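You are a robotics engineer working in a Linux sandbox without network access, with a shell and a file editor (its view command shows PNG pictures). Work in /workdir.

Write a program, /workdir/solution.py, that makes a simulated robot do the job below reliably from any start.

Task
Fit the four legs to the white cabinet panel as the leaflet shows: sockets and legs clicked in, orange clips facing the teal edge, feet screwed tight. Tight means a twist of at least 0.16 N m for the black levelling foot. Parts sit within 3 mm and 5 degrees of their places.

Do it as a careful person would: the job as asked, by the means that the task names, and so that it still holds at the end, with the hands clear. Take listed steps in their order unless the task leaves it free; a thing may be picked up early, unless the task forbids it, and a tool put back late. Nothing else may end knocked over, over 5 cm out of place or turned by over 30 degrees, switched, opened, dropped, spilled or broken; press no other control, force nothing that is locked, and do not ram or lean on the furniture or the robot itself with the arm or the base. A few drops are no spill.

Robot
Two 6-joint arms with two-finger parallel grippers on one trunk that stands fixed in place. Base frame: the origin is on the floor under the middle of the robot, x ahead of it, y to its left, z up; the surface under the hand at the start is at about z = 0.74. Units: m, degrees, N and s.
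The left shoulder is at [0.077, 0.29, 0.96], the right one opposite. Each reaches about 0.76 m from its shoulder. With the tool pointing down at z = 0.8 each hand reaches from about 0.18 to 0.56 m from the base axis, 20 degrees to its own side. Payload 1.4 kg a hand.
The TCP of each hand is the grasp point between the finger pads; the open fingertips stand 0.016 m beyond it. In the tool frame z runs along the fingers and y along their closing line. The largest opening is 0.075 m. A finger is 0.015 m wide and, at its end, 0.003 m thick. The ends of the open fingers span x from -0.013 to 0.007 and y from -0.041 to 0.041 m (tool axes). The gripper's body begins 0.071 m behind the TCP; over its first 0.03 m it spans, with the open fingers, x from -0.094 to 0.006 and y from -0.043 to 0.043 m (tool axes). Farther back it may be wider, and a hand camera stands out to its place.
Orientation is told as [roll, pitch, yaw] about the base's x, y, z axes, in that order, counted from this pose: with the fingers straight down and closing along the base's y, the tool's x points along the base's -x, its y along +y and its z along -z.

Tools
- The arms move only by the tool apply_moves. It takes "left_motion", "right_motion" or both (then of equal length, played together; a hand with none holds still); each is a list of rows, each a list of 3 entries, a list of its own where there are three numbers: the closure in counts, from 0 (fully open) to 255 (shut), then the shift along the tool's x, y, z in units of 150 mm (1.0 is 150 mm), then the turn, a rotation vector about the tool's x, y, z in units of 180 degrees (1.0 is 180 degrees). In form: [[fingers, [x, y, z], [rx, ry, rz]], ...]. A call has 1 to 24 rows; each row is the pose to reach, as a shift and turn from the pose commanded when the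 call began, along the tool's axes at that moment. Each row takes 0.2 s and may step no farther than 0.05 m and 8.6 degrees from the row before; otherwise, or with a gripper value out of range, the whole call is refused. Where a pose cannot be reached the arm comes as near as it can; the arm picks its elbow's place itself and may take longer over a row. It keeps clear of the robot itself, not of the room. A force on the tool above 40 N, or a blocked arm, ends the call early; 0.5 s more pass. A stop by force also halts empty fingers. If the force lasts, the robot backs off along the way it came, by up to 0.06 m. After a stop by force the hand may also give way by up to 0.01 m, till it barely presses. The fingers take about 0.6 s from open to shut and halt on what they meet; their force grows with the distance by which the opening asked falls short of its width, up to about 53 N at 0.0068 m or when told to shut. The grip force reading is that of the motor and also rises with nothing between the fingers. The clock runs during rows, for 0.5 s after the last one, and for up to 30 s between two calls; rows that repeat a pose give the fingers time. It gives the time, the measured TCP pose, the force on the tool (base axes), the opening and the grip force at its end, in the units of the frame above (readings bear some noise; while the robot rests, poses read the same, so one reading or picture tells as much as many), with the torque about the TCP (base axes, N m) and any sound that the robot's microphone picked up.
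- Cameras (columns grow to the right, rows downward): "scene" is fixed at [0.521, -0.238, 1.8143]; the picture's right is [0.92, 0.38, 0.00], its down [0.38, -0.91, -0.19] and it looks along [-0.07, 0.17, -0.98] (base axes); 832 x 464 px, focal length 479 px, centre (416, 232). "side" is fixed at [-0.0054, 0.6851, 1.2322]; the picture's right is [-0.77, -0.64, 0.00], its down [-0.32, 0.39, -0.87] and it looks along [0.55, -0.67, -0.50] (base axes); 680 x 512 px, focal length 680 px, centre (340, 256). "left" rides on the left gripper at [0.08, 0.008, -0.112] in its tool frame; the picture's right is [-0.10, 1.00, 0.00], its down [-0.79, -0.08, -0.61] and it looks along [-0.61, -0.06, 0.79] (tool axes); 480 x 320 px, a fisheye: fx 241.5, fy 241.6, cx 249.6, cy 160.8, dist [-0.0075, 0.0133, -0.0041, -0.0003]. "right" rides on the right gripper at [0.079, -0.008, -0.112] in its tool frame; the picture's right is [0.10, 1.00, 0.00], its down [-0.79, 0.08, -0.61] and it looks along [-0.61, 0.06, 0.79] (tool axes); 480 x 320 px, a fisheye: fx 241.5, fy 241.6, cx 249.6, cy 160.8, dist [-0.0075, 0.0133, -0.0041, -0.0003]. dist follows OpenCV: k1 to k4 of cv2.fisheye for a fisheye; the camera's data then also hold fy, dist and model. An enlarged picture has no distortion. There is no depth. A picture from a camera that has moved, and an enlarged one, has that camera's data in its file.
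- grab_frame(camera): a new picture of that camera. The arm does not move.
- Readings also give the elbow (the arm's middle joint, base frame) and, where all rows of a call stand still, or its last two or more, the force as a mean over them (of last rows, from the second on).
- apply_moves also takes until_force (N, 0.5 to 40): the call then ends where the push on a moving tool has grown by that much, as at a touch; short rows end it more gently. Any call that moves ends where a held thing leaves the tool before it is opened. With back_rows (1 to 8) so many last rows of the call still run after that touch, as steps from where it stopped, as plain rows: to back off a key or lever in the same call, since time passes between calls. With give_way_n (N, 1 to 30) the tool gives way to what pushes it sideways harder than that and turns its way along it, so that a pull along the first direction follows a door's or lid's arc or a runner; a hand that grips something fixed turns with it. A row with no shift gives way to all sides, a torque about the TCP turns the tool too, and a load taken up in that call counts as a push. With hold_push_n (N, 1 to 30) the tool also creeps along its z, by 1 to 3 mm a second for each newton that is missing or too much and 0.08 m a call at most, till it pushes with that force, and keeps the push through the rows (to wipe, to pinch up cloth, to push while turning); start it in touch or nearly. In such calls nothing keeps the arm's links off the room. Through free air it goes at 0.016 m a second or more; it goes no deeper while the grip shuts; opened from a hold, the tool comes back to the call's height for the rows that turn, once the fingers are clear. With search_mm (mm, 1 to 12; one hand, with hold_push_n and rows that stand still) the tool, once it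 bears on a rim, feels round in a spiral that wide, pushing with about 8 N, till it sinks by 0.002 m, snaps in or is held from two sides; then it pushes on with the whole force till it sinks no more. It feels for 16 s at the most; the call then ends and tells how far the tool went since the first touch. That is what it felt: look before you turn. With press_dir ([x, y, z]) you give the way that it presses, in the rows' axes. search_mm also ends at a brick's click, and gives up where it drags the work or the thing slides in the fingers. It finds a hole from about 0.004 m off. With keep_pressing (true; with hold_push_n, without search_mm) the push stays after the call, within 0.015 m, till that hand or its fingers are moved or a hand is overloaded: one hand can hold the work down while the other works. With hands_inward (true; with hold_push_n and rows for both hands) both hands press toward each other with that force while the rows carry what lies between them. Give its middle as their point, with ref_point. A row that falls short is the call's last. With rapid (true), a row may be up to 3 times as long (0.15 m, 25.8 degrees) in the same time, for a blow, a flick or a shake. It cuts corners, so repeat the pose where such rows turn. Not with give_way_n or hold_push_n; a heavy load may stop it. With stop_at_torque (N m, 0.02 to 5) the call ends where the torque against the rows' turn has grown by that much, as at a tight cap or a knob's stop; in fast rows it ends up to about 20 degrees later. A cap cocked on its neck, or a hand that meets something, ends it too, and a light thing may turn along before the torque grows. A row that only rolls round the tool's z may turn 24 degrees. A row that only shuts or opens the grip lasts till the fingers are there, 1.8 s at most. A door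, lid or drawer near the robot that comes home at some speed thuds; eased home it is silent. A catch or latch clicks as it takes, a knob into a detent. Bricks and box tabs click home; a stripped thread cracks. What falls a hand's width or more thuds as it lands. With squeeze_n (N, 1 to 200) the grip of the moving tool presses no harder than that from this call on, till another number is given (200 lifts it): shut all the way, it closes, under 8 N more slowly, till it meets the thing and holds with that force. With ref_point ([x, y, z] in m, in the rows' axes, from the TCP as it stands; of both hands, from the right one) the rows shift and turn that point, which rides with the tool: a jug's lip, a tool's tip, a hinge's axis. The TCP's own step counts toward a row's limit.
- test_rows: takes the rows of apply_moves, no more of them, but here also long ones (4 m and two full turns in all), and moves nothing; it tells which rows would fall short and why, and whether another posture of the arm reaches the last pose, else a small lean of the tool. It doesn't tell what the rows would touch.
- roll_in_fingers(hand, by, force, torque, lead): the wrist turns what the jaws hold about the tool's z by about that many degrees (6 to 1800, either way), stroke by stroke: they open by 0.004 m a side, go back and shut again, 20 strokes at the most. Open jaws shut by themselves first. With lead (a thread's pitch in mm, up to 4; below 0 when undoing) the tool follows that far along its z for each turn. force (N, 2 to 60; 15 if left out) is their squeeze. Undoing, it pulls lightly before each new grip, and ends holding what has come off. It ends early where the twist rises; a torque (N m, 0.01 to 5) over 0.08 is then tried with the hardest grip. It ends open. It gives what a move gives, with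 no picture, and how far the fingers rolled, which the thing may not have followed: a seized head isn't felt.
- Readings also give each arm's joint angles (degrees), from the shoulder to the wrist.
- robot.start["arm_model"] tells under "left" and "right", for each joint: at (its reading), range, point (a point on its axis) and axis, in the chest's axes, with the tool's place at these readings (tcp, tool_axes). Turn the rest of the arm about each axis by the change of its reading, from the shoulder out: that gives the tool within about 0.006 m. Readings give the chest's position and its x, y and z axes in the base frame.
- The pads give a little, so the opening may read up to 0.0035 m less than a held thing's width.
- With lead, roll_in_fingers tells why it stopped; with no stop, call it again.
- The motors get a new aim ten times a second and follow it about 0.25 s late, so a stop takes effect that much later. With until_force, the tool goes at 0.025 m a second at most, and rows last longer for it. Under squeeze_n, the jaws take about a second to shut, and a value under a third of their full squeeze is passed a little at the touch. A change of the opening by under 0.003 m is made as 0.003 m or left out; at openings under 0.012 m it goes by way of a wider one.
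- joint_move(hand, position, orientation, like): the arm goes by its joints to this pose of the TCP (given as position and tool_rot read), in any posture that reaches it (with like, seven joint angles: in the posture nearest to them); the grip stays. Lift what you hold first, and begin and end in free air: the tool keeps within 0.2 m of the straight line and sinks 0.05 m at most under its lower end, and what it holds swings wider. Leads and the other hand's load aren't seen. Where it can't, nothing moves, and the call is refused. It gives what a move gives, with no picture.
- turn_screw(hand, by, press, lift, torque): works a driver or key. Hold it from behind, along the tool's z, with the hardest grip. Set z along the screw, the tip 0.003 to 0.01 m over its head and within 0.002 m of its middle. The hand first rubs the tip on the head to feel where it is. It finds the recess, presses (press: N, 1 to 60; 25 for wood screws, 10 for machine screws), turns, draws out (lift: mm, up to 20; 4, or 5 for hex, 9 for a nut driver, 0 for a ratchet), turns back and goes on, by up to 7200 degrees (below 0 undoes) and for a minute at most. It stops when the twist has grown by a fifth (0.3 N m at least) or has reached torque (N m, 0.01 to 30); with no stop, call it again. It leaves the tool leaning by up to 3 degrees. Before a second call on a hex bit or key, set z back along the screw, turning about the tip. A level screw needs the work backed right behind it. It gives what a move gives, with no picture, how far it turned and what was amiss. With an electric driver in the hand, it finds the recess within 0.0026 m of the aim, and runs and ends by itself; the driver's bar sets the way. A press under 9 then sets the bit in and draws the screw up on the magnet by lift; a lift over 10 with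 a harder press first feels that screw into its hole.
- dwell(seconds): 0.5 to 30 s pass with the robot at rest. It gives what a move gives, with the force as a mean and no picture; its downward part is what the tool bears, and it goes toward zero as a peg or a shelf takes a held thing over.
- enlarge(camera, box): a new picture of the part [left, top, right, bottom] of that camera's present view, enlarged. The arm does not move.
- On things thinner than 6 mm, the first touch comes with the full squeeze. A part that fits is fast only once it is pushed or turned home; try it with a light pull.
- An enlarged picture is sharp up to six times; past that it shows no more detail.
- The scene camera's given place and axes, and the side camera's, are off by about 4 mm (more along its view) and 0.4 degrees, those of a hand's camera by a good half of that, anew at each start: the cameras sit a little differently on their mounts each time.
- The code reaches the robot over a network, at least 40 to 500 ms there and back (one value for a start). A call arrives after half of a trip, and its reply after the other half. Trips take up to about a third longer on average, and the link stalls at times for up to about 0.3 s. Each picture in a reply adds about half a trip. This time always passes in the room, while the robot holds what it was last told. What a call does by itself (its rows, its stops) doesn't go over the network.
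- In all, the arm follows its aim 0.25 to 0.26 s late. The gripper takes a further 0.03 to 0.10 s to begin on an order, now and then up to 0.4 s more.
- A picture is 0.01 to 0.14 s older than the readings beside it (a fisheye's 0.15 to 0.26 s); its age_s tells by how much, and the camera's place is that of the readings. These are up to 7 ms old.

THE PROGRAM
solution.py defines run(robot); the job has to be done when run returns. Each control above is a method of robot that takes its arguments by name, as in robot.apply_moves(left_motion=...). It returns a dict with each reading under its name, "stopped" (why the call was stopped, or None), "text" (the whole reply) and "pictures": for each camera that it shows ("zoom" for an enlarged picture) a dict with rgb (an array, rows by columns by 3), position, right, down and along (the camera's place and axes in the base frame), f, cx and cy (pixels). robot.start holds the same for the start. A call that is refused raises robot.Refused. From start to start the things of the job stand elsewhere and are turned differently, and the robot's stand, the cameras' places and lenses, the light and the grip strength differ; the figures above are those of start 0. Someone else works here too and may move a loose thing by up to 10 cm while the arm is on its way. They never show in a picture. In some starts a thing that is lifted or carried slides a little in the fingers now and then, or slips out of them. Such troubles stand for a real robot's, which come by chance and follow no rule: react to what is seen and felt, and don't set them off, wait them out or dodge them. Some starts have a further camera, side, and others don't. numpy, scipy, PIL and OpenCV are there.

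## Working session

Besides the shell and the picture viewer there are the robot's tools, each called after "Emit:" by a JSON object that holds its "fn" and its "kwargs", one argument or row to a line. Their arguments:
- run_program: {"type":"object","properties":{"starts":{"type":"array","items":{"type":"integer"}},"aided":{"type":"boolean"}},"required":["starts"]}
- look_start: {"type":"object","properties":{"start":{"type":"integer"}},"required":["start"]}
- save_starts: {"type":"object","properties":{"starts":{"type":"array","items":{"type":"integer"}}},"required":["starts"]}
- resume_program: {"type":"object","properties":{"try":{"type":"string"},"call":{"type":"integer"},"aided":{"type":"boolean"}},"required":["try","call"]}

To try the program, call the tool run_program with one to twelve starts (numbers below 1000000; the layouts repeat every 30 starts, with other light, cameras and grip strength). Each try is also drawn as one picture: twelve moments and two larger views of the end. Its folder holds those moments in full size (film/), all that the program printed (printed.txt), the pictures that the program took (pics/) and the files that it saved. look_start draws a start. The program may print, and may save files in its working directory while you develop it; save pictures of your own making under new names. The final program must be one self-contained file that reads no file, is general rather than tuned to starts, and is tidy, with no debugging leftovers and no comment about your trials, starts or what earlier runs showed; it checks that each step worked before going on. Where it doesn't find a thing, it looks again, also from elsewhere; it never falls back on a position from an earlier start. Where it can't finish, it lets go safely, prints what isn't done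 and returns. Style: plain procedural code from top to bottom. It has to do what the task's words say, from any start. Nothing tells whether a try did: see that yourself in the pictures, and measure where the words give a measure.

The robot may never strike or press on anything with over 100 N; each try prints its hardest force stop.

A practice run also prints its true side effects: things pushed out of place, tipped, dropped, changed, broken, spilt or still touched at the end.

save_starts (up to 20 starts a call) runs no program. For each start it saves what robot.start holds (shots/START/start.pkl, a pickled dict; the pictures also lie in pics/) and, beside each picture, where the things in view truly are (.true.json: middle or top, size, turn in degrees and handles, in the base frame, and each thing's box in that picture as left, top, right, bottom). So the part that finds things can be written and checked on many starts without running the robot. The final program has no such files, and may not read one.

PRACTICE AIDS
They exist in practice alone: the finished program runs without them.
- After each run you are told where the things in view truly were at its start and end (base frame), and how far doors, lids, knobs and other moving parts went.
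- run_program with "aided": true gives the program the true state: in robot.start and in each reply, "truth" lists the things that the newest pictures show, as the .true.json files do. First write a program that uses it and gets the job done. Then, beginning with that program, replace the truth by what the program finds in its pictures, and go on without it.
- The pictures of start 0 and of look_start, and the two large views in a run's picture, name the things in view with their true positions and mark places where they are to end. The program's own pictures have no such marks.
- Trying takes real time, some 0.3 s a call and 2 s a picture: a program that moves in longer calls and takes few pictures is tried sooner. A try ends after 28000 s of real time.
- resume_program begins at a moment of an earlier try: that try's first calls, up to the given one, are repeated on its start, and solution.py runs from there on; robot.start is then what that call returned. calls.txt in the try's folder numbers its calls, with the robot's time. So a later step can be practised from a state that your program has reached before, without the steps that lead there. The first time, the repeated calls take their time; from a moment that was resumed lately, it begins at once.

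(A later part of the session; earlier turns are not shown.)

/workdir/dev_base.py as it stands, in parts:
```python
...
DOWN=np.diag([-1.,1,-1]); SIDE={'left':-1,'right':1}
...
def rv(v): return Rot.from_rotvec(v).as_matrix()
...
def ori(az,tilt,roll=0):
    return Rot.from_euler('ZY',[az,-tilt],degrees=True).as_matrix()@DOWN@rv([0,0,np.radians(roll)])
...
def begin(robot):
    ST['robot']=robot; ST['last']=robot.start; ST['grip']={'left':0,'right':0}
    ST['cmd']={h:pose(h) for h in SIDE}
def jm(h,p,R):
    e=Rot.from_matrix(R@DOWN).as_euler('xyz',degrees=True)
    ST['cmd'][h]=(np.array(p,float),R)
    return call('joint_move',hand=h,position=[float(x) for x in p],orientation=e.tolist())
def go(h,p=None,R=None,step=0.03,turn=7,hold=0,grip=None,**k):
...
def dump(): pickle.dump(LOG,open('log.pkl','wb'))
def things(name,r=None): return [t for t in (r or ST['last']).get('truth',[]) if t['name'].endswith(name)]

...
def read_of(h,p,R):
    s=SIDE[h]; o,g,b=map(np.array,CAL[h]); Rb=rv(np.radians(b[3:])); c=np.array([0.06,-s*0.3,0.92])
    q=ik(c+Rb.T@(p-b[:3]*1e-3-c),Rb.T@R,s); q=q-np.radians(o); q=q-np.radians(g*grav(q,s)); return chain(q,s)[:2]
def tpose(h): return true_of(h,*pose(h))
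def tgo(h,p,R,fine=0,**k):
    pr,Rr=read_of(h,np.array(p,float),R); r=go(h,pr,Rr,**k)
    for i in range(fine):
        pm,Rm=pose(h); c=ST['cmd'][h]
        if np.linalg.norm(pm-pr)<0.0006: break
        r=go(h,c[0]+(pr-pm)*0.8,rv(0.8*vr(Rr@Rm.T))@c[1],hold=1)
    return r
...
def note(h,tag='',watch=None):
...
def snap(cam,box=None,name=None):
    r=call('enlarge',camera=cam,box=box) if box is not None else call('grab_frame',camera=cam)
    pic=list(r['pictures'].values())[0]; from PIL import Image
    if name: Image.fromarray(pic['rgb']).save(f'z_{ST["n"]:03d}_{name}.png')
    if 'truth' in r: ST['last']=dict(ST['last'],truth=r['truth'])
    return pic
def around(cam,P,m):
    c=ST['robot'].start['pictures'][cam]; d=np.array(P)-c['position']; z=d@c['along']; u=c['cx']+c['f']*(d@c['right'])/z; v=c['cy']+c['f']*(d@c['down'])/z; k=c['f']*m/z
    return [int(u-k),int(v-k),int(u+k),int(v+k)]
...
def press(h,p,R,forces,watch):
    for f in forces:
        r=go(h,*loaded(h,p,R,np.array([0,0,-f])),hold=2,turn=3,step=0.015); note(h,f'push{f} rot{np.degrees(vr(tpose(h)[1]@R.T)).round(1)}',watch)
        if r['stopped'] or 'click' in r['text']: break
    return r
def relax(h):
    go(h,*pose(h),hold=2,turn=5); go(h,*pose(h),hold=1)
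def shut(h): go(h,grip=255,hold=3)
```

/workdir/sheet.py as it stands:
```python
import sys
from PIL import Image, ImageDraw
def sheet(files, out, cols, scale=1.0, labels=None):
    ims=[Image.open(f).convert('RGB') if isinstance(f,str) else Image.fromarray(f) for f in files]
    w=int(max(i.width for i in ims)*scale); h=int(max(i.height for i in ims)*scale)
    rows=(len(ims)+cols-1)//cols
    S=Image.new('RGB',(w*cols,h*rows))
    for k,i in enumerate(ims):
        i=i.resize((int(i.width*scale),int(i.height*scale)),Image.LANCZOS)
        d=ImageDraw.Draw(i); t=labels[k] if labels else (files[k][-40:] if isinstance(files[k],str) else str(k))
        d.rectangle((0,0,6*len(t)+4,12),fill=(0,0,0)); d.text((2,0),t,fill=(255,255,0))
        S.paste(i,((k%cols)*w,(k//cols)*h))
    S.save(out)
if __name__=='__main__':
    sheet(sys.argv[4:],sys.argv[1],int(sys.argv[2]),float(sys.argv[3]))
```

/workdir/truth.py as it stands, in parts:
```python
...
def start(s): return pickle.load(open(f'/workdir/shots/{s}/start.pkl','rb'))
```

```bash
cd /workdir && sed -n '/^def run/,$p' runs/007_start0/solution.py; cat runs/007_start0/notes.txt | cut -c1-250 | awk 'NR%2==0' | head -50
```

```text
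def run(robot):
    begin(robot)
    for h,sock,hole,tilt,az,az2 in (('right',[0.440,-0.247],[0.530,-0.135],35,10,20),('left',[0.421,0.191],[0.380,0.075],0,-20,-20),):
        R=ori(az,tilt); s=np.array(sock+[0.779]); t=np.array(hole+[0.781])
        jm('left' if h=='right' else 'right',[0.25,0.45*SIDE[h],1.0],DOWN)
        jm(h,*read_of(h,s+[0,0,0.1],R))
        tgo(h,s+[0,0,0.05],R,fine=1)
        tgo(h,s,R,fine=3,step=0.015); note(h,'at','socket')
        shut(h); note(h,'shut','socket')
        tgo(h,s+[0,0,0.07],R,step=0.015); R=ori(az2,tilt)
        tgo(h,t+[0,0,0.05],R,fine=1); snap(h,[150,40,350,240],'held'); note(h,'over','socket')
        tgo(h,t+[0,0,0.015],R,fine=4); note(h,'near','socket')
        press(h,t+[0,0,0.006],R,range(0,38,3),'socket')
        snap('side',around('side',t,0.06),'side'); note(h,'end','socket')
        relax(h); note(h,'relax','socket')
        go(h,grip=0); tgo(h,t+[0,0,0.1],R); snap(h,[150,40,350,240],'after'); note(h,'up','socket')
    h='left'; a=22; R=ori(34,-a); e=np.array([np.cos(np.radians(34)),np.sin(np.radians(34)),0]); s=np.array([0.304,0.194,0.757])+0.028*e
    tgo(h,s+[0,0,0.1],R); go(h,grip=70); tgo(h,s+[0,0,0.04],R,fine=1); snap(h,[100,0,400,300],'leg')
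    tgo(h,s+[0,0,0.003],R,fine=3,step=0.015); note(h,'at','cabinet leg'); shut(h); snap(h,[100,0,400,300],'leg'); note(h,'shut','cabinet leg')
    tgo(h,s+[0,0,0.17],R); R=ori(-35,90-a); t=np.array([0.380,0.075,0.762+0.078])
    tgo(h,t+[0,0,0.09],R); tgo(h,t+[0,0,0.03],R,fine=4); snap(h,[100,0,400,300],'leg'); snap('side',around('side',t-[0,0,0.02],0.08),'side'); note(h,'near','cabinet leg')
    dump()
9 shut p[ 438.2 -246.6  777.9] lag[ 0.4 -0.9  1.1] q[-0.1 -0.2  0.1 -0.1 -0.  -0.1] F[0.05, -0.33, 1.28] T[0.0, 0.03, 0.04] g0.0538 [0.439, -0.245, 0.764] y-89.0 t0  
18 near p[ 529.4 -134.4  794.4] lag[-2.4 -1.5 -1.8] q[-0.1 -0.   0.2  0.3 -0.1  0.1] F[0.0, 0.2, -0.5] T[0.03, -0.03, 0.0] g0.0538 [0.531, -0.134, 0.78] y-79.0 t0  
20 push3 rot[-0.1  0.1 -0.1] p[ 529.3 -136.5  787.6] lag[14.6  4.  17.3] q[-0.1 -1.3 -0.6 -1.9 -0.1 -0.1] F[0.12, 0.78, 4.62] T[-0.08, 0.09, -0.01] g0.0538 [0.531, -0.134, 0.775] y-79.0 t3  
22 push9 rot[-0.1  0.1  0.1] p[ 527.3 -135.7  783.1] lag[44.8 16.7 42.8] q[ 0.  -3.1 -1.4 -7.  -0.2 -0.1] F[1.95, 0.57, 7.43] T[-0.04, 0.06, -0.04] g0.0538 [0.531, -0.134, 0.773] y-79.0 t3  
24 push15 rot[-0.4  1.1  0.1] p[ 526.  -136.7  779.1] lag[77.9 28.2 63.9] q[-0.  -4.6 -3.7 -9.9 -0.4 -0. ] F[1.03, 0.69, 13.04] T[-0.01, 0.03, -0.02] g0.0538 [0.531, -0.134, 0.771] y-79.0 t4  
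26 end p[ 531.5 -134.4  784.1] lag[101.2  36.9  80.1] q[ -0.1  -6.   -4.4 -13.4  -0.6  -0. ] F[1.81, 1.05, 14.51] T[0.15, -0.16, 0.08] g0.0538 [0.533, -0.133, 0.771] y-79.0 t5 stopped in row 4 (right hand): the arm was blocked; the commanded pose is 
31 up p[ 555.  -120.5  972.1] lag[23.3 12.7 96.1] q[  0.2 -12.1   8.  -17.6  -0.6   0.3] F[-6.0, -2.9, -1.6] T[0.16, -0.12, 0.07] g0.075 [0.594, -0.118, 0.778] y-103.0 t29  ['stops so far: 1']
39 shut p[421.7 191.2 778.6] lag[1.  0.3 1.8] q[-0.1 -0.3 -0.1  0.1 -0.1 -0.2] F[2.5, -0.76, 0.49] T[0.0, -0.01, 0.04] g0.0428 [0.421, 0.191, 0.764] y-82.0 t0  ['stops so far: 1']
48 near p[376.6  76.8 793.3] lag[-1.4  1.6 -2.2] q[-0.1  0.1  0.5 -0.2 -0.1  0.1] F[1.8, 0.0, -0.3] T[0.0, 0.03, 0.03] g0.0428 [0.376, 0.078, 0.778] y-82.0 t1  ['stops so far: 1']
50 push3 rot[ 0.2  0.4 -0. ] p[377.8  76.  792.3] lag[-2.   0.6 13.3] q[ 0.  -1.5 -0.4  2.2 -0.2 -0. ] F[-1.48, 1.77, 6.83] T[-0.06, -0.1, 0.01] g0.0428 [0.377, 0.077, 0.778] y-82.0 t1  ['stops so far: 1']
52 push9 rot[0.2 0.3 0.1] p[378.3  77.1 792.2] lag[-0.9  0.5 28.7] q[-0.1 -3.2 -1.2  4.4 -0.3 -0.1] F[-2.44, 0.78, 13.39] T[-0.09, -0.19, -0.02] g0.0428 [0.377, 0.077, 0.778] y-82.0 t1  ['stops so far: 1']
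54 push15 rot[0.3 0.3 0.1] p[377.6  76.5 792. ] lag[-0.5 -1.5 43.9] q[ 0.  -4.9 -1.9  6.6 -0.4  0.1] F[0.01, 0.3, 19.45] T[-0.12, -0.18, 0.01] g0.0428 [0.377, 0.077, 0.778] y-82.0 t0  ['stops so far: 1']
56 push21 rot[0.3 0.3 0.2] p[377.6  77.  791.9] lag[ 1.1 -2.7 59.1] q[-0.  -6.6 -2.6  8.8 -0.6  0.1] F[0.52, -0.5, 25.71] T[-0.1, -0.25, 0.04] g0.0428 [0.377, 0.077, 0.778] y-82.0 t0  ['stops so far: 1']
58 push27 rot[0.4 0.5 0.1] p[376.5  77.4 791.1] lag[ 2.1 -4.4 73.5] q[ 0.  -8.2 -3.2 11.  -0.9 -0. ] F[-0.7, 0.58, 30.79] T[-0.16, -0.31, 0.0] g0.0428 [0.377, 0.077, 0.778] y-82.0 t0  ['stops so far: 1']
60 push33 rot[0.9 1.1 0.1] p[374.5  79.3 786.2] lag[ 2.6 -5.  83.9] q[-0.  -9.2 -4.  13.3 -1.   0. ] F[-2.84, 1.95, 35.41] T[-0.18, -0.36, 0.05] g0.0428 [0.377, 0.077, 0.778] y-82.0 t0  ['stops so far: 1']
62 end p[367.9  83.4 794.6] lag[ -2.3  -2.2 100.4] q[ -0.2 -10.6  -4.8  17.4  -1.5  -0.1] F[-0.2, -0.8, 39.49] T[0.05, 0.06, -0.03] g0.0428 [0.372, 0.08, 0.78] y-82.0 t2 stopped in row 3 (left hand): the force on the tool passed its limit at 42 N (th
67 up p[381.   74.2 924.6] lag[ 1.5 -0.6 43.6] q[ -0.4   0.3 -10.3  10.2  -0.8  -0. ] F[-7.6, 4.8, -2.0] T[-0.1, -0.07, -0.03] g0.075 [0.325, 0.043, 0.766] y-52.0 t104  ['stops so far: 2, the hardest at 42 N']
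78 shut p[328.1 210.4 759.4] lag[ 1.2 -3.6 45.3] q[ 0.1 -6.7  0.1  6.7 -1.1 -0.2] F[-1.49, -0.37, 0.47] T[0.01, -0.02, -0.01] g0.0308 [0.304, 0.193, 0.756] y-73.0 t90  ['stops so far: 2, the hardest at 42 N']
```

```bash
cd /workdir && cat > exp.py <<'EOF'
def look(h,t,name,watch): snap('side',around('side',t,0.07),name); note(h,name,watch)
def run(robot):
    begin(robot)
    h='left'; jm('right',[0.25,-0.45,1.0],DOWN)
    R=ori(-20,0); s=np.array([0.421,0.191,0.780]); t=np.array([0.380,0.075,0.782])
    jm(h,*read_of(h,s+[0,0,0.1],R)); go(h,grip=50)
    tgo(h,s+[0,0,0.05],R,fine=1)
    tgo(h,s,R,fine=3,step=0.015); note(h,'at','socket')
    shut(h); note(h,'shut','socket')
    tgo(h,s+[0,0,0.07],R,step=0.015)
    tgo(h,t+[0,0,0.05],R,fine=1); look(h,t,'over','socket')
    c=min(things('socket'),key=lambda x:np.linalg.norm(np.array(x['centre'])-t)); off=np.array(c['centre'])-tpose(h)[0]; t[:2]-=off[:2]
    tgo(h,t+[0,0,0.03],R,fine=2)
    tgo(h,t+[0,0,0.017],R,fine=3); note(h,'near','socket')
    r=press(h,t+[0,0,0.004],R,range(0,40,2),'socket'); print(r['text'])
    look(h,t,'end','socket')
    relax(h); note(h,'relax','socket')
    go(h,grip=40); tgo(h,t+[0,0,0.1],R); look(h,t,'up','socket')
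    a=22; R=ori(34,-a); e=np.array([np.cos(np.radians(34)),np.sin(np.radians(34)),0]); s=np.array([0.304,0.194,0.757])+0.028*e
    tgo(h,s+[0,0,0.1],R); go(h,grip=70); tgo(h,s+[0,0,0.04],R,fine=1)
    tgo(h,s+[0,0,0.003],R,fine=3,step=0.015); note(h,'at','cabinet leg'); shut(h); note(h,'shut','cabinet leg')
    tgo(h,s+[0,0,0.17],R); R=ori(-35,90-a); t=np.array([0.380,0.075,0.762+0.078])
    tgo(h,t+[0,0,0.09],R); tgo(h,t+[0,0,0.045],R,fine=2); look(h,t,'near','cabinet leg')
    c=min(things('cabinet leg'),key=lambda x:np.linalg.norm(np.array(x['centre'])-t)); off=np.array(c['centre'])-tpose(h)[0]; t[:2]-=off[:2]
    tgo(h,t+[0,0,0.03],R,fine=3); note(h,'near','cabinet leg')
    for dz in (0.02,0.01): tgo(h,t+[0,0,dz],R); note(h,'in','cabinet leg')
    r=press(h,t+[0,0,0.005],R,range(0,10,2),'cabinet leg')
    relax(h); go(h,grip=40); note(h,'open','cabinet leg')
    tgo(h,t+[0,0,0.1],R); look(h,t,'legin','cabinet leg')
    R=ori(-35,5); t=np.array([0.380,0.075,0.862+0.016]); tgo(h,t+[0,0,0.06],R); shut(h); tgo(h,t+[0,0,0.02],R,fine=2)
    r=press(h,t+[0,0,0.005],R,range(0,40,2),'cabinet leg'); print(r['text'])
    relax(h); tgo(h,t+[0,0,0.06],R); look(h,t-[0,0,0.05],'legend','cabinet leg')
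    dump()
EOF
cat dev_base.py exp.py > solution.py
```

```text
(no output)
```

Emit:
{"fn": "run_program", "kwargs": {
  "starts": [0],
  "aided": true
}}

```text
start 0: the program ran to its end; ended at 131 s after 106 calls; force stops 1, the hardest at 40 N; side effects: none; picture: runs/009_start0/film.png
truly, at the start (base frame, m): white cabinet panel middle [0.452, -0.03, 0.749], turned -90.0 degrees; orange plinth clip middle [0.747, 0.214, 0.748], turned -70.0 degrees; orange plinth clip middle [0.66, -0.362, 0.748], turned -156.0 degrees; black leg socket middle [0.421, 0.191, 0.764], turned -82.0 degrees; grey cabinet leg middle [0.302, 0.321, 0.756], turned 141.0 degrees; black levelling foot middle [0.542, 0.313, 0.757], turned -110.0 degrees; black leg socket middle [0.44, -0.247, 0.764], turned -90.0 degrees; grey cabinet leg middle [0.34, -0.398, 0.756], turned -73.0 degrees; black levelling foot middle [0.268, -0.184, 0.757], turned 81.0 degrees; black leg socket middle [0.573, 0.201, 0.76], turned -158.0 degrees; grey cabinet leg middle [0.304, 0.194, 0.756], turned -56.0 degrees; black levelling foot middle [0.274, 0.101, 0.757], turned 166.0 degrees; black leg socket middle [0.584, -0.243, 0.76], turned -147.0 degrees; grey cabinet leg middle [0.473, -0.359, 0.756], turned -105.0 degrees; black levelling foot middle [0.327, -0.294, 0.757], turned -22.0 degrees; socket rack middle [0.485, -0.247, 0.748], turned -90.0 degrees
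truly, at the end (base frame, m): white cabinet panel middle [0.452, -0.03, 0.749], turned -90.0 degrees; orange plinth clip middle [0.747, 0.214, 0.748], turned -70.0 degrees; orange plinth clip middle [0.66, -0.362, 0.748], turned -156.0 degrees; black leg socket middle [0.38, 0.075, 0.766], turned -82.0 degrees; grey cabinet leg middle [0.302, 0.321, 0.756], turned 141.0 degrees; black levelling foot middle [0.542, 0.313, 0.757], turned -110.0 degrees; black leg socket middle [0.44, -0.247, 0.764], turned -90.0 degrees; grey cabinet leg middle [0.34, -0.398, 0.756], turned -73.0 degrees; black levelling foot middle [0.268, -0.184, 0.757], turned 81.0 degrees; black leg socket middle [0.573, 0.201, 0.76], turned -158.0 degrees; grey cabinet leg middle [0.38, 0.075, 0.813], turned 148.0 degrees; black levelling foot middle [0.274, 0.101, 0.757], turned 166.0 degrees; black leg socket middle [0.584, -0.243, 0.76], turned -147.0 degrees; grey cabinet leg middle [0.473, -0.359, 0.756], turned -105.0 degrees; black levelling foot middle [0.327, -0.294, 0.757], turned -22.0 degrees; bar handle middle [0.401, -0.517, 0.894], turned -91.0 degrees
time: 49.5
left_position: [0.3812, 0.0869, 0.7766]
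left_tool_rot: [0.6, 5.1, -25.2]
left_wrist_force: [-1.9, 1.6, 35.1]
left_mean force: [-2.52, 1.37, 35.34]
left_torque: [-0.03, -0.34, 0.04]
left_finger_gap: 0.0428
left_gripper_force: 53.7
left_joint angles: [32.7, 51.0, 0.0, 79.6, 54.5, 90.0, 7.5]
left_elbow: [0.25, 0.178, 1.1259]
right_position: [0.2513, -0.4527, 0.9998]
right_tool_rot: [-0.7, 0.0, 0.0]
right_wrist_force: [0.3, -0.3, -0.6]
right_mean force: [0.76, -0.41, 0.23]
right_torque: [-0.09, 0.01, -0.02]
right_finger_gap: 0.075
right_gripper_force: 0.0
right_joint angles: [-32.6, 1.6, 0.0, 98.6, 79.5, 90.6, -32.6]
right_elbow: [0.083, -0.315, 1.2242]
left joints allow a turn about the tool's z of: [130.0, -110.0]
chest position: [-0.0004, -0.0001, 0.9601]
chest axes: [[1.0, 0.0, 0.0005], [0.0, 1.0, 0.0001], [-0.0005, -0.0001, 1.0]]
time: 127.6
left_position: [0.3775, 0.0915, 0.8825]
left_tool_rot: [-0.8, 2.6, -40.3]
left_wrist_force: [-2.5, 1.1, 1.3]
left_torque: [0.1, 0.0, 0.03]
left_finger_gap: 0.0
left_gripper_force: 0.1
left_joint angles: [33.8, 39.1, 0.0, 74.8, 68.8, 89.5, -6.4]
left_elbow: [0.215, 0.196, 1.1649]
right_position: [0.2508, -0.453, 0.9998]
right_tool_rot: [-0.7, 0.0, -0.1]
right_wrist_force: [-0.2, 1.7, -0.1]
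right_torque: [-0.01, -0.02, 0.01]
right_finger_gap: 0.075
right_gripper_force: 0.0
right_joint angles: [-32.7, 1.5, 0.0, 98.6, 79.5, 90.6, -32.6]
right_elbow: [0.0831, -0.315, 1.2241]
left joints allow a turn about the tool's z of: [110.0, -130.0]
chest position: [-0.0, 0.0, 0.9601]
chest axes: [[1.0, -0.0001, 0.0001], [0.0001, 1.0, 0.0], [-0.0001, 0.0, 1.0]]
stops so far: 1, the hardest at 40 N
stopped in row 2 (left hand): the force on the tool passed its limit at 40 N (the readings are from after the stop); the commanded pose is now the measured one
```

```bash
cd /workdir && cat runs/009_start0/notes.txt | sed -E 's/ q\[[^]]*\]//' | cut -c1-200; python3 sheet.py v/a.png 3 0.6 runs/009_start0/z_*.png
```

```text
9 at p[420.6 190.6 779.5] lag[-0. -0.  1.] 2mm 0.4deg F[-1.2, 0.1, 1.3] g0.0599 [0.421, 0.191, 0.764] y-82.0 t0  
10 shut p[420.9 190.7 779.7] lag[-0. -0.  2.] 2mm 0.2deg F[-1.89, 0.48, 0.49] g0.0428 [0.421, 0.19, 0.764] y-82.0 t0  
14 over p[380.8  76.1 832.3] lag[1. 2. 1.] 2mm 0.1deg F[-8.5, 5.5, -0.3] g0.0428 [0.382, 0.075, 0.817] y-82.0 t0  
21 near p[378.1  76.6 797.6] lag[0. 1. 1.] 2mm 0.4deg F[-0.4, 0.6, 0.3] g0.0428 [0.379, 0.077, 0.782] y-82.0 t0  
22 push0 rot[-0.3 -0.2  0.1] p[378.8  75.3 791.3] lag[ 0. -1.  5.] 5mm 0.4deg F[-0.4, 0.32, 2.99] g0.0428 [0.38, 0.076, 0.776] y-82.0 t1  
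23 push2 rot[-0.3 -0.2  0.2] p[379.4  76.  790.5] lag[ 1. -0. 10.] 10mm 0.5deg F[-1.62, 0.7, 4.48] g0.0428 [0.38, 0.075, 0.775] y-82.0 t1  
24 push4 rot[-0.3 -0.1  0.2] p[379.6  75.8 789.6] lag[ 1. -1. 14.] 14mm 0.5deg F[-1.48, 0.69, 5.88] g0.0428 [0.38, 0.075, 0.774] y-82.0 t1  
25 push6 rot[-0.3 -0.1  0.2] p[379.6  76.3 788.1] lag[ 1. -1. 17.] 17mm 0.6deg F[-2.82, 1.08, 6.92] g0.0428 [0.38, 0.075, 0.773] y-82.0 t1  
26 push8 rot[-0.3 -0.1  0.2] p[379.4  76.2 787.1] lag[ 1. -1. 22.] 22mm 0.7deg F[0.17, -0.44, 9.42] g0.0428 [0.38, 0.075, 0.772] y-82.0 t1  
27 push10 rot[-0.2 -0.   0.2] p[379.1  75.7 786.5] lag[ 1. -2. 26.] 26mm 0.7deg F[-0.49, 0.32, 10.92] g0.0428 [0.38, 0.075, 0.771] y-82.0 t1  
28 push12 rot[-0.2 -0.   0.2] p[379.4  76.1 785.9] lag[ 2. -2. 31.] 31mm 0.8deg F[0.64, -0.79, 13.31] g0.0428 [0.38, 0.075, 0.771] y-82.0 t1  
29 push14 rot[-0.2 -0.1  0.2] p[379.2  76.5 785.6] lag[ 2. -2. 35.] 36mm 1.0deg F[0.14, -0.37, 15.36] g0.0428 [0.38, 0.075, 0.77] y-82.0 t1  
30 push16 rot[-0.2 -0.1  0.2] p[379.   76.1 785.4] lag[ 2. -3. 40.] 40mm 1.1deg F[-1.89, 1.34, 16.66] g0.0428 [0.38, 0.075, 0.77] y-82.0 t1  
31 push18 rot[-0.2 -0.1  0.2] p[379.2  76.3 784.8] lag[ 3. -4. 45.] 45mm 1.2deg F[-0.39, 0.17, 18.95] g0.0428 [0.38, 0.075, 0.77] y-82.0 t1  
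32 push20 rot[-0.3 -0.3  0.3] p[379.6  76.5 780.8] lag[ 4. -4. 46.] 46mm 1.4deg F[1.0, -0.7, 19.78] g0.0428 [0.38, 0.075, 0.766] y-82.0 t0  ['heard: snap']
33 push22 rot[-0.2 -0.3  0.2] p[379.4  75.7 780.7] lag[ 4. -6. 51.] 51mm 1.4deg F[-2.1, 1.1, 21.75] g0.0428 [0.38, 0.075, 0.766] y-82.0 t0  
34 push24 rot[-0.2 -0.3  0.3] p[379.9  76.5 780.8] lag[ 5. -5. 56.] 56mm 1.5deg F[-2.12, 0.67, 23.53] g0.0428 [0.38, 0.075, 0.766] y-82.0 t0  
35 push26 rot[-0.2 -0.3  0.3] p[379.8  76.6 780.7] lag[ 6. -6. 61.] 61mm 1.6deg F[0.9, -1.05, 25.67] g0.0428 [0.38, 0.075, 0.766] y-82.0 t0  
36 push28 rot[-0.2 -0.3  0.3] p[379.5  76.6 780.5] lag[ 7. -7. 66.] 66mm 1.7deg F[0.62, -0.95, 27.59] g0.0428 [0.38, 0.075, 0.766] y-82.0 t0  
37 push30 rot[-0.  -0.2  0.2] p[378.1  76.2 780. ] lag[ 6. -8. 70.] 71mm 1.6deg F[0.39, 0.1, 29.76] g0.0428 [0.38, 0.075, 0.766] y-82.0 t0  
38 push32 rot[ 0.  -0.1  0.2] p[377.7  76.8 779.1] lag[ 6. -8. 74.] 75mm 1.7deg F[-0.49, 0.41, 31.05] g0.0428 [0.38, 0.075, 0.766] y-82.0 t0  
39 push34 rot[0.3 0.3 0.3] p[376.1  78.4 775.8] lag[ 6. -7. 76.] 77mm 1.4deg F[-0.31, -0.78, 32.61] g0.0428 [0.38, 0.075, 0.766] y-82.0 t0  
40 push36 rot[0.4 0.4 0.2] p[376.2  78.1 775.5] lag[ 7. -9. 81.] 81mm 1.4deg F[-2.7, 1.38, 33.94] g0.0428 [0.38, 0.075, 0.766] y-82.0 t0  
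41 push38 rot[0.4 0.5 0.2] p[376.3  78.4 774.1] lag[ 8. -9. 84.] 85mm 1.5deg F[-2.52, 1.37, 35.34] g0.0428 [0.38, 0.075, 0.766] y-82.0 t0  
42 end p[376.3  78.4 774.1] lag[ 8. -9. 84.] 85mm 1.5deg F[-2.52, 1.37, 35.34] g0.0428 [0.38, 0.075, 0.766] y-82.0 t0  
44 relax p[379.3  75.1 779.9] lag[-0. -0.  0.] 0mm 0.0deg F[1.1, -0.1, -0.1] g0.0428 [0.38, 0.075, 0.766] y-82.0 t0  
47 up p[378.3  76.  879.1] lag[-0. -0. -3.] 3mm 0.6deg F[-3.6, 1.1, -3.0] g0.063 [0.38, 0.075, 0.766] y-82.0 t0  
55 at p[327.4 209.6 759.3] lag[-1.  2. -0.] 3mm 0.2deg F[-1.3, -0.5, 1.5] g0.0549 [0.304, 0.194, 0.756] y-56.0 t90  
56 shut p[327.4 208.5 759.6] lag[-1.  1.  0.] 2mm 0.1deg F[-0.24, 0.25, 0.69] g0.0311 [0.305, 0.192, 0.756] y-57.0 t90  
62 near p[379.7  75.1 883.9] lag[-0.  2. -2.] 3mm 0.5deg F[0.5, -0.2, 1.1] g0.0311 [0.383, 0.075, 0.854] y147.0 t1  
65 near p[376.6  75.7 869.9] lag[-1.  1. -3.] 3mm 0.7deg F[-0.6, 0.1, 0.4] g0.0311 [0.379, 0.075, 0.841] y147.0 t1  
66 in p[377.   74.7 860.7] lag[ 0. -0.  1.] 1mm 0.1deg F[0.4, 0.2, 2.6] g0.0311 [0.379, 0.075, 0.832] y147.0 t1  
67 in p[376.6  74.8 852.6] lag[ 0. -0.  3.] 3mm 0.2deg F[-1.8, 1.5, 2.5] g0.0311 [0.379, 0.075, 0.823] y147.0 t1  
68 push0 rot[ 0.  -0.2  0.1] p[376.6  74.8 847. ] lag[ 0. -0.  2.] 2mm 0.2deg F[0.48, 0.08, 3.0] g0.0311 [0.379, 0.075, 0.818] y147.0 t1  
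69 push2 rot[ 0.2 -0.   0.1] p[377.   75.5 845.8] lag[ 9. -6. 15.] 18mm 3.3deg F[0.85, -0.49, 2.53] g0.0311 [0.379, 0.075, 0.817] y147.0 t1  
70 push4 rot[0.4 0.2 0.2] p[376.9  76.1 843.2] lag[ 19. -11.  25.] 33mm 6.4deg F[2.21, -2.24, 2.15] g0.0311 [0.379, 0.075, 0.815] y147.0 t1  
71 push6 rot[0.3 0.2 0.3] p[376.2  76.3 842.3] lag[ 28. -18.  37.] 50mm 9.8deg F[3.08, -1.08, 2.19] g0.0311 [0.379, 0.075, 0.814] y147.0 t0  
72 push8 rot[0.4 0.3 0.3] p[376.1  76.8 841.9] lag[ 38. -24.  48.] 66mm 13.0deg F[2.78, -1.04, 4.99] g0.0311 [0.379, 0.076, 0.814] y147.0 t0  
75 open p[374.7  75.2 845.3] lag[-1. -0.  1.] 2mm 0.5deg F[0.46, 0.86, 1.38] g0.063 [0.38, 0.075, 0.814] y148.0 t0  
77 legin p[376.9  75.5 938.2] lag[ 0.  0. -2.] 2mm 0.3deg F[0.2, -1.4, -3.6] g0.063 [0.38, 0.075, 0.814] y148.0 t0  
83 push0 rot[ 0. -0.  0.] p[379.1  76.  885.4] lag[-1.  1.  2.] 3mm 0.1deg F[1.75, -1.77, 1.17] g0.0 [0.38, 0.075, 0.814] y148.0 t0  
84 push2 rot[0.2 0.2 0. ] p[379.   76.4 881.7] lag[-1.  1.  4.] 4mm 0.2deg F[-0.86, 0.05, 0.85] g0.0 [0.38, 0.075, 0.814] y148.0 t0  
85 push4 rot[ 0.3  0.3 -0.1] p[378.5  76.2 881.5] lag[-1.  1.  9.] 9mm 0.4deg F[-3.48, 1.77, 2.42] g0.0 [0.38, 0.075, 0.814] y148.0 t0  
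86 push6 rot[ 0.2  0.2 -0.1] p[378.9  76.  881.2] lag[ 0.  1. 14.] 14mm 0.9deg F[2.62, -1.76, 7.04] g0.0 [0.38, 0.075, 0.814] y148.0 t0  
87 push8 rot[0.3 0.3 0. ] p[379.2  76.1 881.2] lag[ 1.  0. 19.] 19mm 1.2deg F[-1.88, 1.08, 7.53] g0.0 [0.38, 0.075, 0.814] y148.0 t0  
88 push10 rot[ 0.1  0.  -0.1] p[378.7  76.  881.1] lag[ 1.  0. 24.] 24mm 1.9deg F[2.8, -1.85, 11.37] g0.0 [0.38, 0.075, 0.814] y148.0 t0  
89 push12 rot[0.  0.1 0. ] p[378.9  76.1 881. ] lag[ 2. -0. 29.] 29mm 2.3deg F[-0.42, -0.32, 12.45] g0.0 [0.38, 0.075, 0.814] y148.0 t0  
90 push14 rot[ 0.   0.1 -0.1] p[378.3  75.5 880.8] lag[ 2. -1. 34.] 34mm 2.7deg F[0.67, -0.34, 15.05] g0.0 [0.38, 0.075, 0.814] y148.0 t0  
91 push16 rot[-0.1  0.2 -0.1] p[379.2  74.3 880.6] lag[ 4. -3. 39.] 39mm 3.1deg F[-2.85, 1.77, 14.99] g0.0 [0.38, 0.074, 0.814] y148.0 t1  
92 push18 rot[ 0.1  0.4 -0.1] p[378.3  75.6 879.5] lag[ 4. -2. 43.] 43mm 3.2deg F[0.27, 0.31, 17.72] g0.0 [0.38, 0.075, 0.813] y148.0 t0  ['heard: snap']
93 push20 rot[ 0.1  0.5 -0.1] p[378.   76.1 879.6] lag[ 4. -2. 48.] 49mm 3.5deg F[-1.74, 1.1, 19.29] g0.0 [0.38, 0.075, 0.813] y148.0 t0  
94 push22 rot[ 0.2  0.7 -0.2] p[377.6  75.7 879.5] lag[ 5. -3. 53.] 54mm 3.7deg F[-0.33, 0.57, 22.15] g0.0 [0.38, 0.075, 0.813] y148.0 t0  
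95 push24 rot[ 0.3  0.7 -0.2] p[377.4  76.2 879.2] lag[ 6. -3. 58.] 59mm 4.0deg F[1.85, -0.99, 25.74] g0.0 [0.38, 0.075, 0.813] y148.0 t0  
96 push26 rot[ 0.4  0.9 -0.2] p[377.1  76.3 879. ] lag[ 7. -3. 63.] 64mm 4.2deg F[-0.26, 0.4, 26.73] g0.0 [0.38, 0.075, 0.813] y148.0 t0  
97 push28 rot[ 0.5  1.  -0.2] p[376.2  77.1 877.9] lag[ 7. -3. 67.] 68mm 4.5deg F[1.67, -1.24, 29.33] g0.0 [0.38, 0.075, 0.813] y148.0 t0  
98 push30 rot[ 0.6  1.1 -0.1] p[375.6  77.6 876.1] lag[ 7. -3. 70.] 71mm 4.8deg F[1.2, -0.67, 30.46] g0.0 [0.38, 0.075, 0.813] y148.0 t0  
99 push32 rot[ 0.8  1.3 -0.2] p[375.   77.2 874.2] lag[ 8. -4. 74.] 74mm 4.9deg F[-0.86, 1.18, 31.16] g0.0 [0.38, 0.075, 0.813] y148.0 t0  
100 push34 rot[ 0.8  1.5 -0.2] p[375.1  77.3 874.2] lag[10. -5. 79.] 79mm 5.1deg F[-1.74, 1.27, 33.1] g0.0 [0.38, 0.075, 0.813] y148.0 t0  
101 push36 rot[ 0.9  1.6 -0.2] p[375.   77.7 873.9] lag[11. -5. 83.] 84mm 5.4deg F[0.77, -0.59, 36.32] g0.0 [0.38, 0.075, 0.813] y148.0 t0  
102 push38 rot[1.6 2.8 0. ] p[370.4  82.3 880.9] lag[0. 0. 0.] 96mm 4.3deg F[-2.5, 1.1, 1.3] g0.0 [0.38, 0.075, 0.813] y148.0 t0 stopped in row 2 (left hand): the force on the tool passed its limit at
106 legend p[385.3  71.9 925.6] lag[  5.  -3. -13.] 14mm 1.0deg F[-2.7, 1.1, -1.7] g0.0 [0.38, 0.075, 0.813] y148.0 t0  
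```

View /workdir/v/a.png

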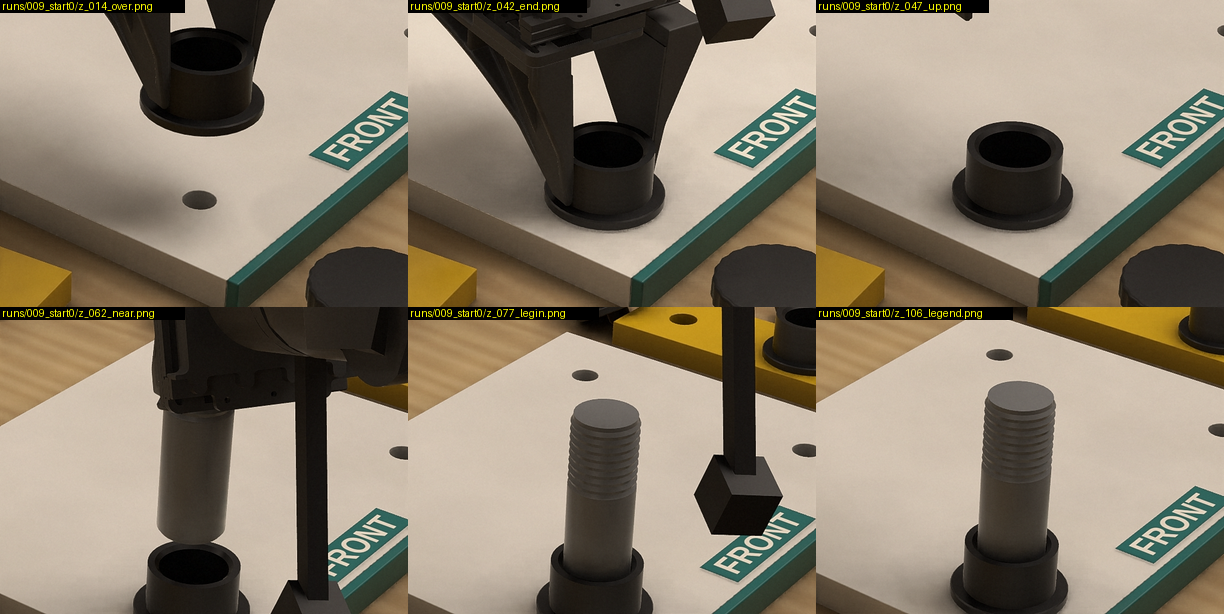

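```bash
cd /workdir && cat > exp.py <<'EOF'
def look(h,t,name,watch): snap('side',around('side',t,0.08),name); note(h,name,watch)
def run(robot):
    begin(robot); ST['grip']['left']=255
    h='left'; go(h,ST['cmd'][h][0]+[0,0,0.05],grip=0)
    u=lambda a: np.array([np.cos(np.radians(a)),np.sin(np.radians(a)),0])
    s=np.array([0.747,0.214,0.756])+0.009*u(20)-0.008*u(0); R=ori(0,50)
    jm(h,*read_of(h,s+[-0.03,0,0.12],R)); tgo(h,s+[-0.01,0,0.04],R,fine=1); look(h,s,'c0','clip')
    tgo(h,s,R,fine=3,step=0.015); look(h,s,'c1','clip'); shut(h); look(h,s,'c2','clip')
    tgo(h,s+[-0.02,0,0.1],R); tgo(h,s+[-0.1,0,0.17],R); R=ori(-20,50); t=np.array([0.38,0.075,0.863])
    tgo(h,t+[0,0,0.07],R); tgo(h,t+[0,0,0.04],R,fine=2); look(h,t,'c3','clip'); snap(h,[150,40,350,240],'held')
    c=min(things('clip'),key=lambda x:np.linalg.norm(np.array(x['centre'])-t)); R=rv([0,0,np.radians(-90-c['yaw'])])@R
    off=np.array(c['centre'])+0.009*u(c['yaw']+90)-tpose(h)[0]; t=t-rv([0,0,np.radians(-90-c['yaw'])])@off
    tgo(h,t+[0,0,0.018],R,fine=3); look(h,t,'c4','clip')
    for dz in (0.008,0,-0.01,-0.02,-0.03,-0.045,-0.06,-0.067): tgo(h,t+[0,0,dz],R,hold=1); note(h,'slide','clip')
    look(h,t-[0,0,0.05],'c5','clip'); relax(h); go(h,grip=20); look(h,t-[0,0,0.05],'c6','clip')
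    p=tpose(h)[0]-0.05*R[:,2]; tgo(h,p,R); tgo(h,p+[0,0,0.1],R); look(h,t-[0,0,0.05],'c7','clip')
    R=ori(-40,0); s=np.array([0.274,0.101,0.775]); go(h,grip=0)
    tgo(h,s+[0,0,0.15],R); tgo(h,s+[0,0,0.05],R,fine=1); tgo(h,s,R,fine=3); shut(h); note(h,'shut','foot')
    tgo(h,s+[0,0,0.15],R); t=np.array([0.38,0.075,0.863+0.035]); tgo(h,t+[0,0,0.025],R,fine=2); look(h,t,'f0','foot'); snap(h,[150,40,350,240],'held')
    c=min(things('foot'),key=lambda x:np.linalg.norm(np.array(x['centre'])-t)); off=np.array(c['centre'])-tpose(h)[0]; t[:2]-=off[:2]
    tgo(h,t+[0,0,0.01],R,fine=3); note(h,'near','foot')
    for dz in (0,-0.005,-0.01,-0.015,-0.02): tgo(h,t+[0,0,dz],R,hold=1); note(h,'down','foot')
    look(h,t,'f1','foot')
    dump()
EOF
cat dev_base.py exp.py > solution.py
```

```text
(no output)
```

Emit:
{"fn": "resume_program", "kwargs": {
  "try": "runs/009_start0",
  "call": 105,
  "aided": true
}}

```text
start 0: the program crashed; ended at 137 s after 4 calls; force stops 1, the hardest at 40 N; side effects: none; picture: runs/010_start0/film.png
truly, at the start (base frame, m): white cabinet panel middle [0.452, -0.03, 0.749], turned -90.0 degrees; orange plinth clip middle [0.747, 0.214, 0.748], turned -70.0 degrees; orange plinth clip middle [0.66, -0.362, 0.748], turned -156.0 degrees; black leg socket middle [0.421, 0.191, 0.764], turned -82.0 degrees; grey cabinet leg middle [0.302, 0.321, 0.756], turned 141.0 degrees; black levelling foot middle [0.542, 0.313, 0.757], turned -110.0 degrees; black leg socket middle [0.44, -0.247, 0.764], turned -90.0 degrees; grey cabinet leg middle [0.34, -0.398, 0.756], turned -73.0 degrees; black levelling foot middle [0.268, -0.184, 0.757], turned 81.0 degrees; black leg socket middle [0.573, 0.201, 0.76], turned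 -158.0 degrees; grey cabinet leg middle [0.304, 0.194, 0.756], turned -56.0 degrees; black levelling foot middle [0.274, 0.101, 0.757], turned 166.0 degrees; black leg socket middle [0.584, -0.243, 0.76], turned -147.0 degrees; grey cabinet leg middle [0.473, -0.359, 0.756], turned -105.0 degrees; black levelling foot middle [0.327, -0.294, 0.757], turned -22.0 degrees; socket rack middle [0.485, -0.247, 0.748], turned -90.0 degrees
truly, at the end (base frame, m): white cabinet panel middle [0.452, -0.03, 0.749], turned -90.0 degrees; orange plinth clip middle [0.747, 0.214, 0.748], turned -70.0 degrees; orange plinth clip middle [0.66, -0.362, 0.748], turned -156.0 degrees; black leg socket middle [0.38, 0.075, 0.766], turned -82.0 degrees; grey cabinet leg middle [0.302, 0.321, 0.756], turned 141.0 degrees; black levelling foot middle [0.542, 0.313, 0.757], turned -110.0 degrees; black leg socket middle [0.44, -0.247, 0.764], turned -90.0 degrees; grey cabinet leg middle [0.34, -0.398, 0.756], turned -73.0 degrees; black levelling foot middle [0.268, -0.184, 0.757], turned 81.0 degrees; black leg socket middle [0.573, 0.201, 0.76], turned -158.0 degrees; grey cabinet leg middle [0.38, 0.075, 0.813], turned 148.0 degrees; black levelling foot middle [0.274, 0.101, 0.757], turned 166.0 degrees; black leg socket middle [0.584, -0.243, 0.76], turned -147.0 degrees; grey cabinet leg middle [0.473, -0.359, 0.756], turned -105.0 degrees; black levelling foot middle [0.327, -0.294, 0.757], turned -22.0 degrees; bar handle middle [0.401, -0.517, 0.894], turned -91.0 degrees
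Traceback (most recent call last):
  File "solution.py", line 118, in run
    jm(h,*read_of(h,s+[-0.03,0,0.12],R)); tgo(h,s+[-0.01,0,0.04],R,fine=1); look(h,s,'c0','clip')
                                                                            ~~~~^^^^^^^^^^^^^^^^^
  File "solution.py", line 112, in look
    def look(h,t,name,watch): snap('side',around('side',t,0.08),name); note(h,name,watch)
                                          ~~~~~~^^^^^^^^^^^^^^^
  File "solution.py", line 96, in around
    c=ST['robot'].start['pictures'][cam]; d=np.array(P)-c['position']; z=d@c['along']; u=c['cx']+c['f']*(d@c['right'])/z; v=c['cy']+c['f']*(d@c['down'])/z; k=c['f']*m/z
      ~~~~~~~~~~~~~~~~~~~~~~~~~~~~~^^^^^
KeyError: 'side'
```

```bash
cd /workdir && python3 - <<'EOF'
s=open('dev_base.py').read()
s=s.replace("    c=ST['robot'].start['pictures'][cam];","    if cam not in ST: ST[cam]=snap(cam)\n    c=ST[cam];")
open('dev_base.py','w').write(s)
EOF
cat dev_base.py exp.py > solution.py
```

```text
(no output)
```

Emit:
{"fn": "resume_program", "kwargs": {
  "try": "runs/009_start0",
  "call": 105,
  "aided": true
}}

```text
start 0: the program crashed; ended at 161 s after 26 calls; force stops 0; side effects: none; picture: runs/011_start0/film.png
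truly, at the start (base frame, m): white cabinet panel middle [0.452, -0.03, 0.749], turned -90.0 degrees; orange plinth clip middle [0.747, 0.214, 0.748], turned -70.0 degrees; orange plinth clip middle [0.66, -0.362, 0.748], turned -156.0 degrees; black leg socket middle [0.421, 0.191, 0.764], turned -82.0 degrees; grey cabinet leg middle [0.302, 0.321, 0.756], turned 141.0 degrees; black levelling foot middle [0.542, 0.313, 0.757], turned -110.0 degrees; black leg socket middle [0.44, -0.247, 0.764], turned -90.0 degrees; grey cabinet leg middle [0.34, -0.398, 0.756], turned -73.0 degrees; black levelling foot middle [0.268, -0.184, 0.757], turned 81.0 degrees; black leg socket middle [0.573, 0.201, 0.76], turned -158.0 degrees; grey cabinet leg middle [0.304, 0.194, 0.756], turned -56.0 degrees; black levelling foot middle [0.274, 0.101, 0.757], turned 166.0 degrees; black leg socket middle [0.584, -0.243, 0.76], turned -147.0 degrees; grey cabinet leg middle [0.473, -0.359, 0.756], turned -105.0 degrees; black levelling foot middle [0.327, -0.294, 0.757], turned -22.0 degrees; socket rack middle [0.485, -0.247, 0.748], turned -90.0 degrees
truly, at the end (base frame, m): white cabinet panel middle [0.452, -0.03, 0.749], turned -90.0 degrees; orange plinth clip middle [0.747, 0.214, 0.748], turned -70.0 degrees; orange plinth clip middle [0.66, -0.362, 0.748], turned -156.0 degrees; black leg socket middle [0.38, 0.075, 0.766], turned -82.0 degrees; grey cabinet leg middle [0.302, 0.321, 0.756], turned 141.0 degrees; black levelling foot middle [0.542, 0.313, 0.757], turned -110.0 degrees; black leg socket middle [0.44, -0.247, 0.764], turned -90.0 degrees; grey cabinet leg middle [0.34, -0.398, 0.756], turned -73.0 degrees; black levelling foot middle [0.268, -0.184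, 0.757], turned 81.0 degrees; black leg socket middle [0.568, 0.211, 0.76], turned -153.0 degrees; grey cabinet leg middle [0.38, 0.075, 0.813], turned 148.0 degrees; black levelling foot middle [0.274, 0.101, 0.757], turned 166.0 degrees; black leg socket middle [0.584, -0.243, 0.76], turned -147.0 degrees; grey cabinet leg middle [0.473, -0.359, 0.756], turned -105.0 degrees; black levelling foot middle [0.327, -0.294, 0.757], turned -22.0 degrees; bar handle middle [0.401, -0.517, 0.894], turned -91.0 degrees
Traceback (most recent call last):
  File "solution.py", line 125, in run
    tgo(h,t+[0,0,0.018],R,fine=3); look(h,t,'c4','clip')
                                   ~~~~^^^^^^^^^^^^^^^^^
  File "solution.py", line 113, in look
    def look(h,t,name,watch): snap('side',around('side',t,0.08),name); note(h,name,watch)
                              ~~~~^^^^^^^^^^^^^^^^^^^^^^^^^^^^^^^^^^^
  File "solution.py", line 90, in snap
    r=call('enlarge',camera=cam,box=box) if box is not None else call('grab_frame',camera=cam)
      ~~~~^^^^^^^^^^^^^^^^^^^^^^^^^^^^^^
  File "solution.py", line 13, in call
    r=getattr(ST['robot'],name)(**k); ST['n']=ST.get('n',0)+1
Refused: 770 is not a number from 0 to 680
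```

```bash
cd /workdir && d=$(ls -d runs/* | tail -1); cat $d/notes.txt | sed -E 's/ q\[[^]]*\]//; s/\[.stops so far[^]]*\]//' | cut -c1-200; python3 sheet.py v/a.png 4 0.5 $d/z_*.png
```

```text
6 c0 p[732.6 218.5 807.6] lag[4. 1. 6.] 8mm 1.5deg F[-3.2, 0.8, 1.1] g0.075 [0.747, 0.214, 0.748] y-70.0 t0  
11 c1 p[734.9 218.8 784.6] lag[ 5.  1. 14.] 15mm 2.2deg F[1.2, 0.1, 1.0] g0.075 [0.747, 0.214, 0.748] y-70.0 t0  
13 c2 p[730.2 219.1 775.1] lag[0. 1. 5.] 5mm 0.7deg F[-1.57, 0.37, 0.79] g0.0 [0.747, 0.214, 0.748] y-70.0 t0  
20 c3 p[382.5  73.  906.6] lag[10. -8. 15.] 19mm 2.3deg F[0.2, 0.4, 0.6] g0.0 [0.747, 0.214, 0.748] y-70.0 t0  
```

View /workdir/v/a.png

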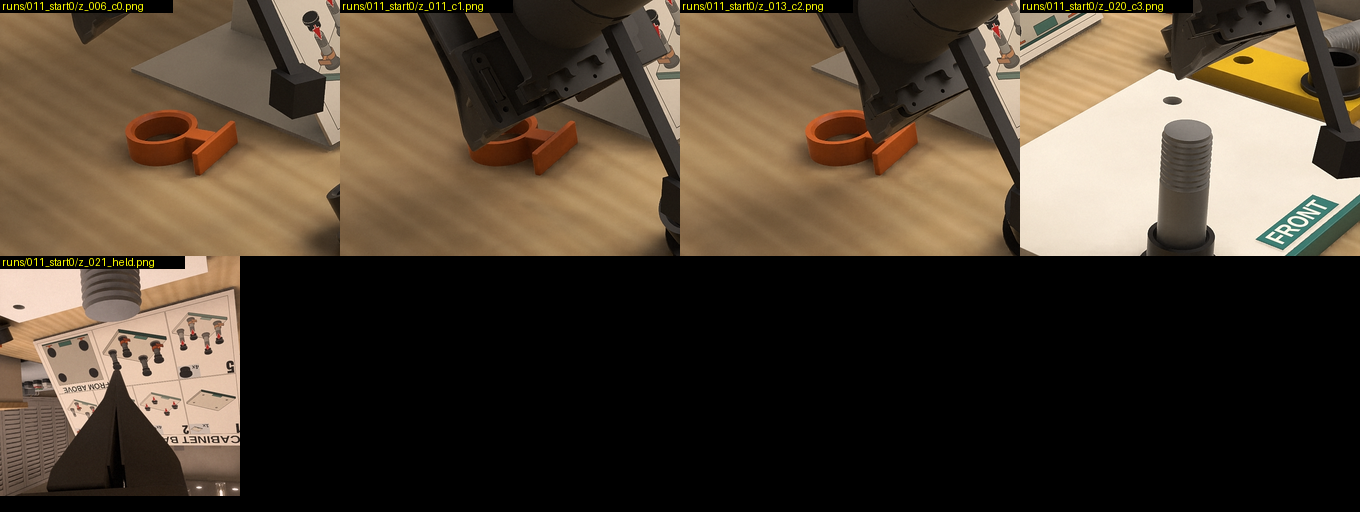

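```bash
cd /workdir && python3 - <<'EOF'
s=open('exp.py').read()
s=s.replace("""    s=np.array([0.747,0.214,0.756])+0.009*u(20)-0.008*u(0); R=ori(0,50)
""","""    jm('left',[0.25,0.45,1.0],DOWN); h='right'
    s=np.array([0.66,-0.362,0.757])+0.009*u(-66)-0.004*u(-35); R=ori(-35,35)
""").replace("R=ori(-20,50); t=np","R=ori(31,35); t=np")
s=s.replace("""    R=ori(-40,0); s=np.array([0.274""","""    jm('right',[0.25,-0.45,1.0],DOWN); h='left'; jm(h,[0.3,0.15,0.96],DOWN)
    R=ori(-40,0); s=np.array([0.274""")
s=s.replace("look(h,s,'c0','clip')","note(h,'c0','clip')").replace("look(h,s,'c1','clip')","note(h,'c1','clip')")
open('exp.py','w').write(s)
EOF
cat dev_base.py exp.py > solution.py
```

```text
(no output)
```

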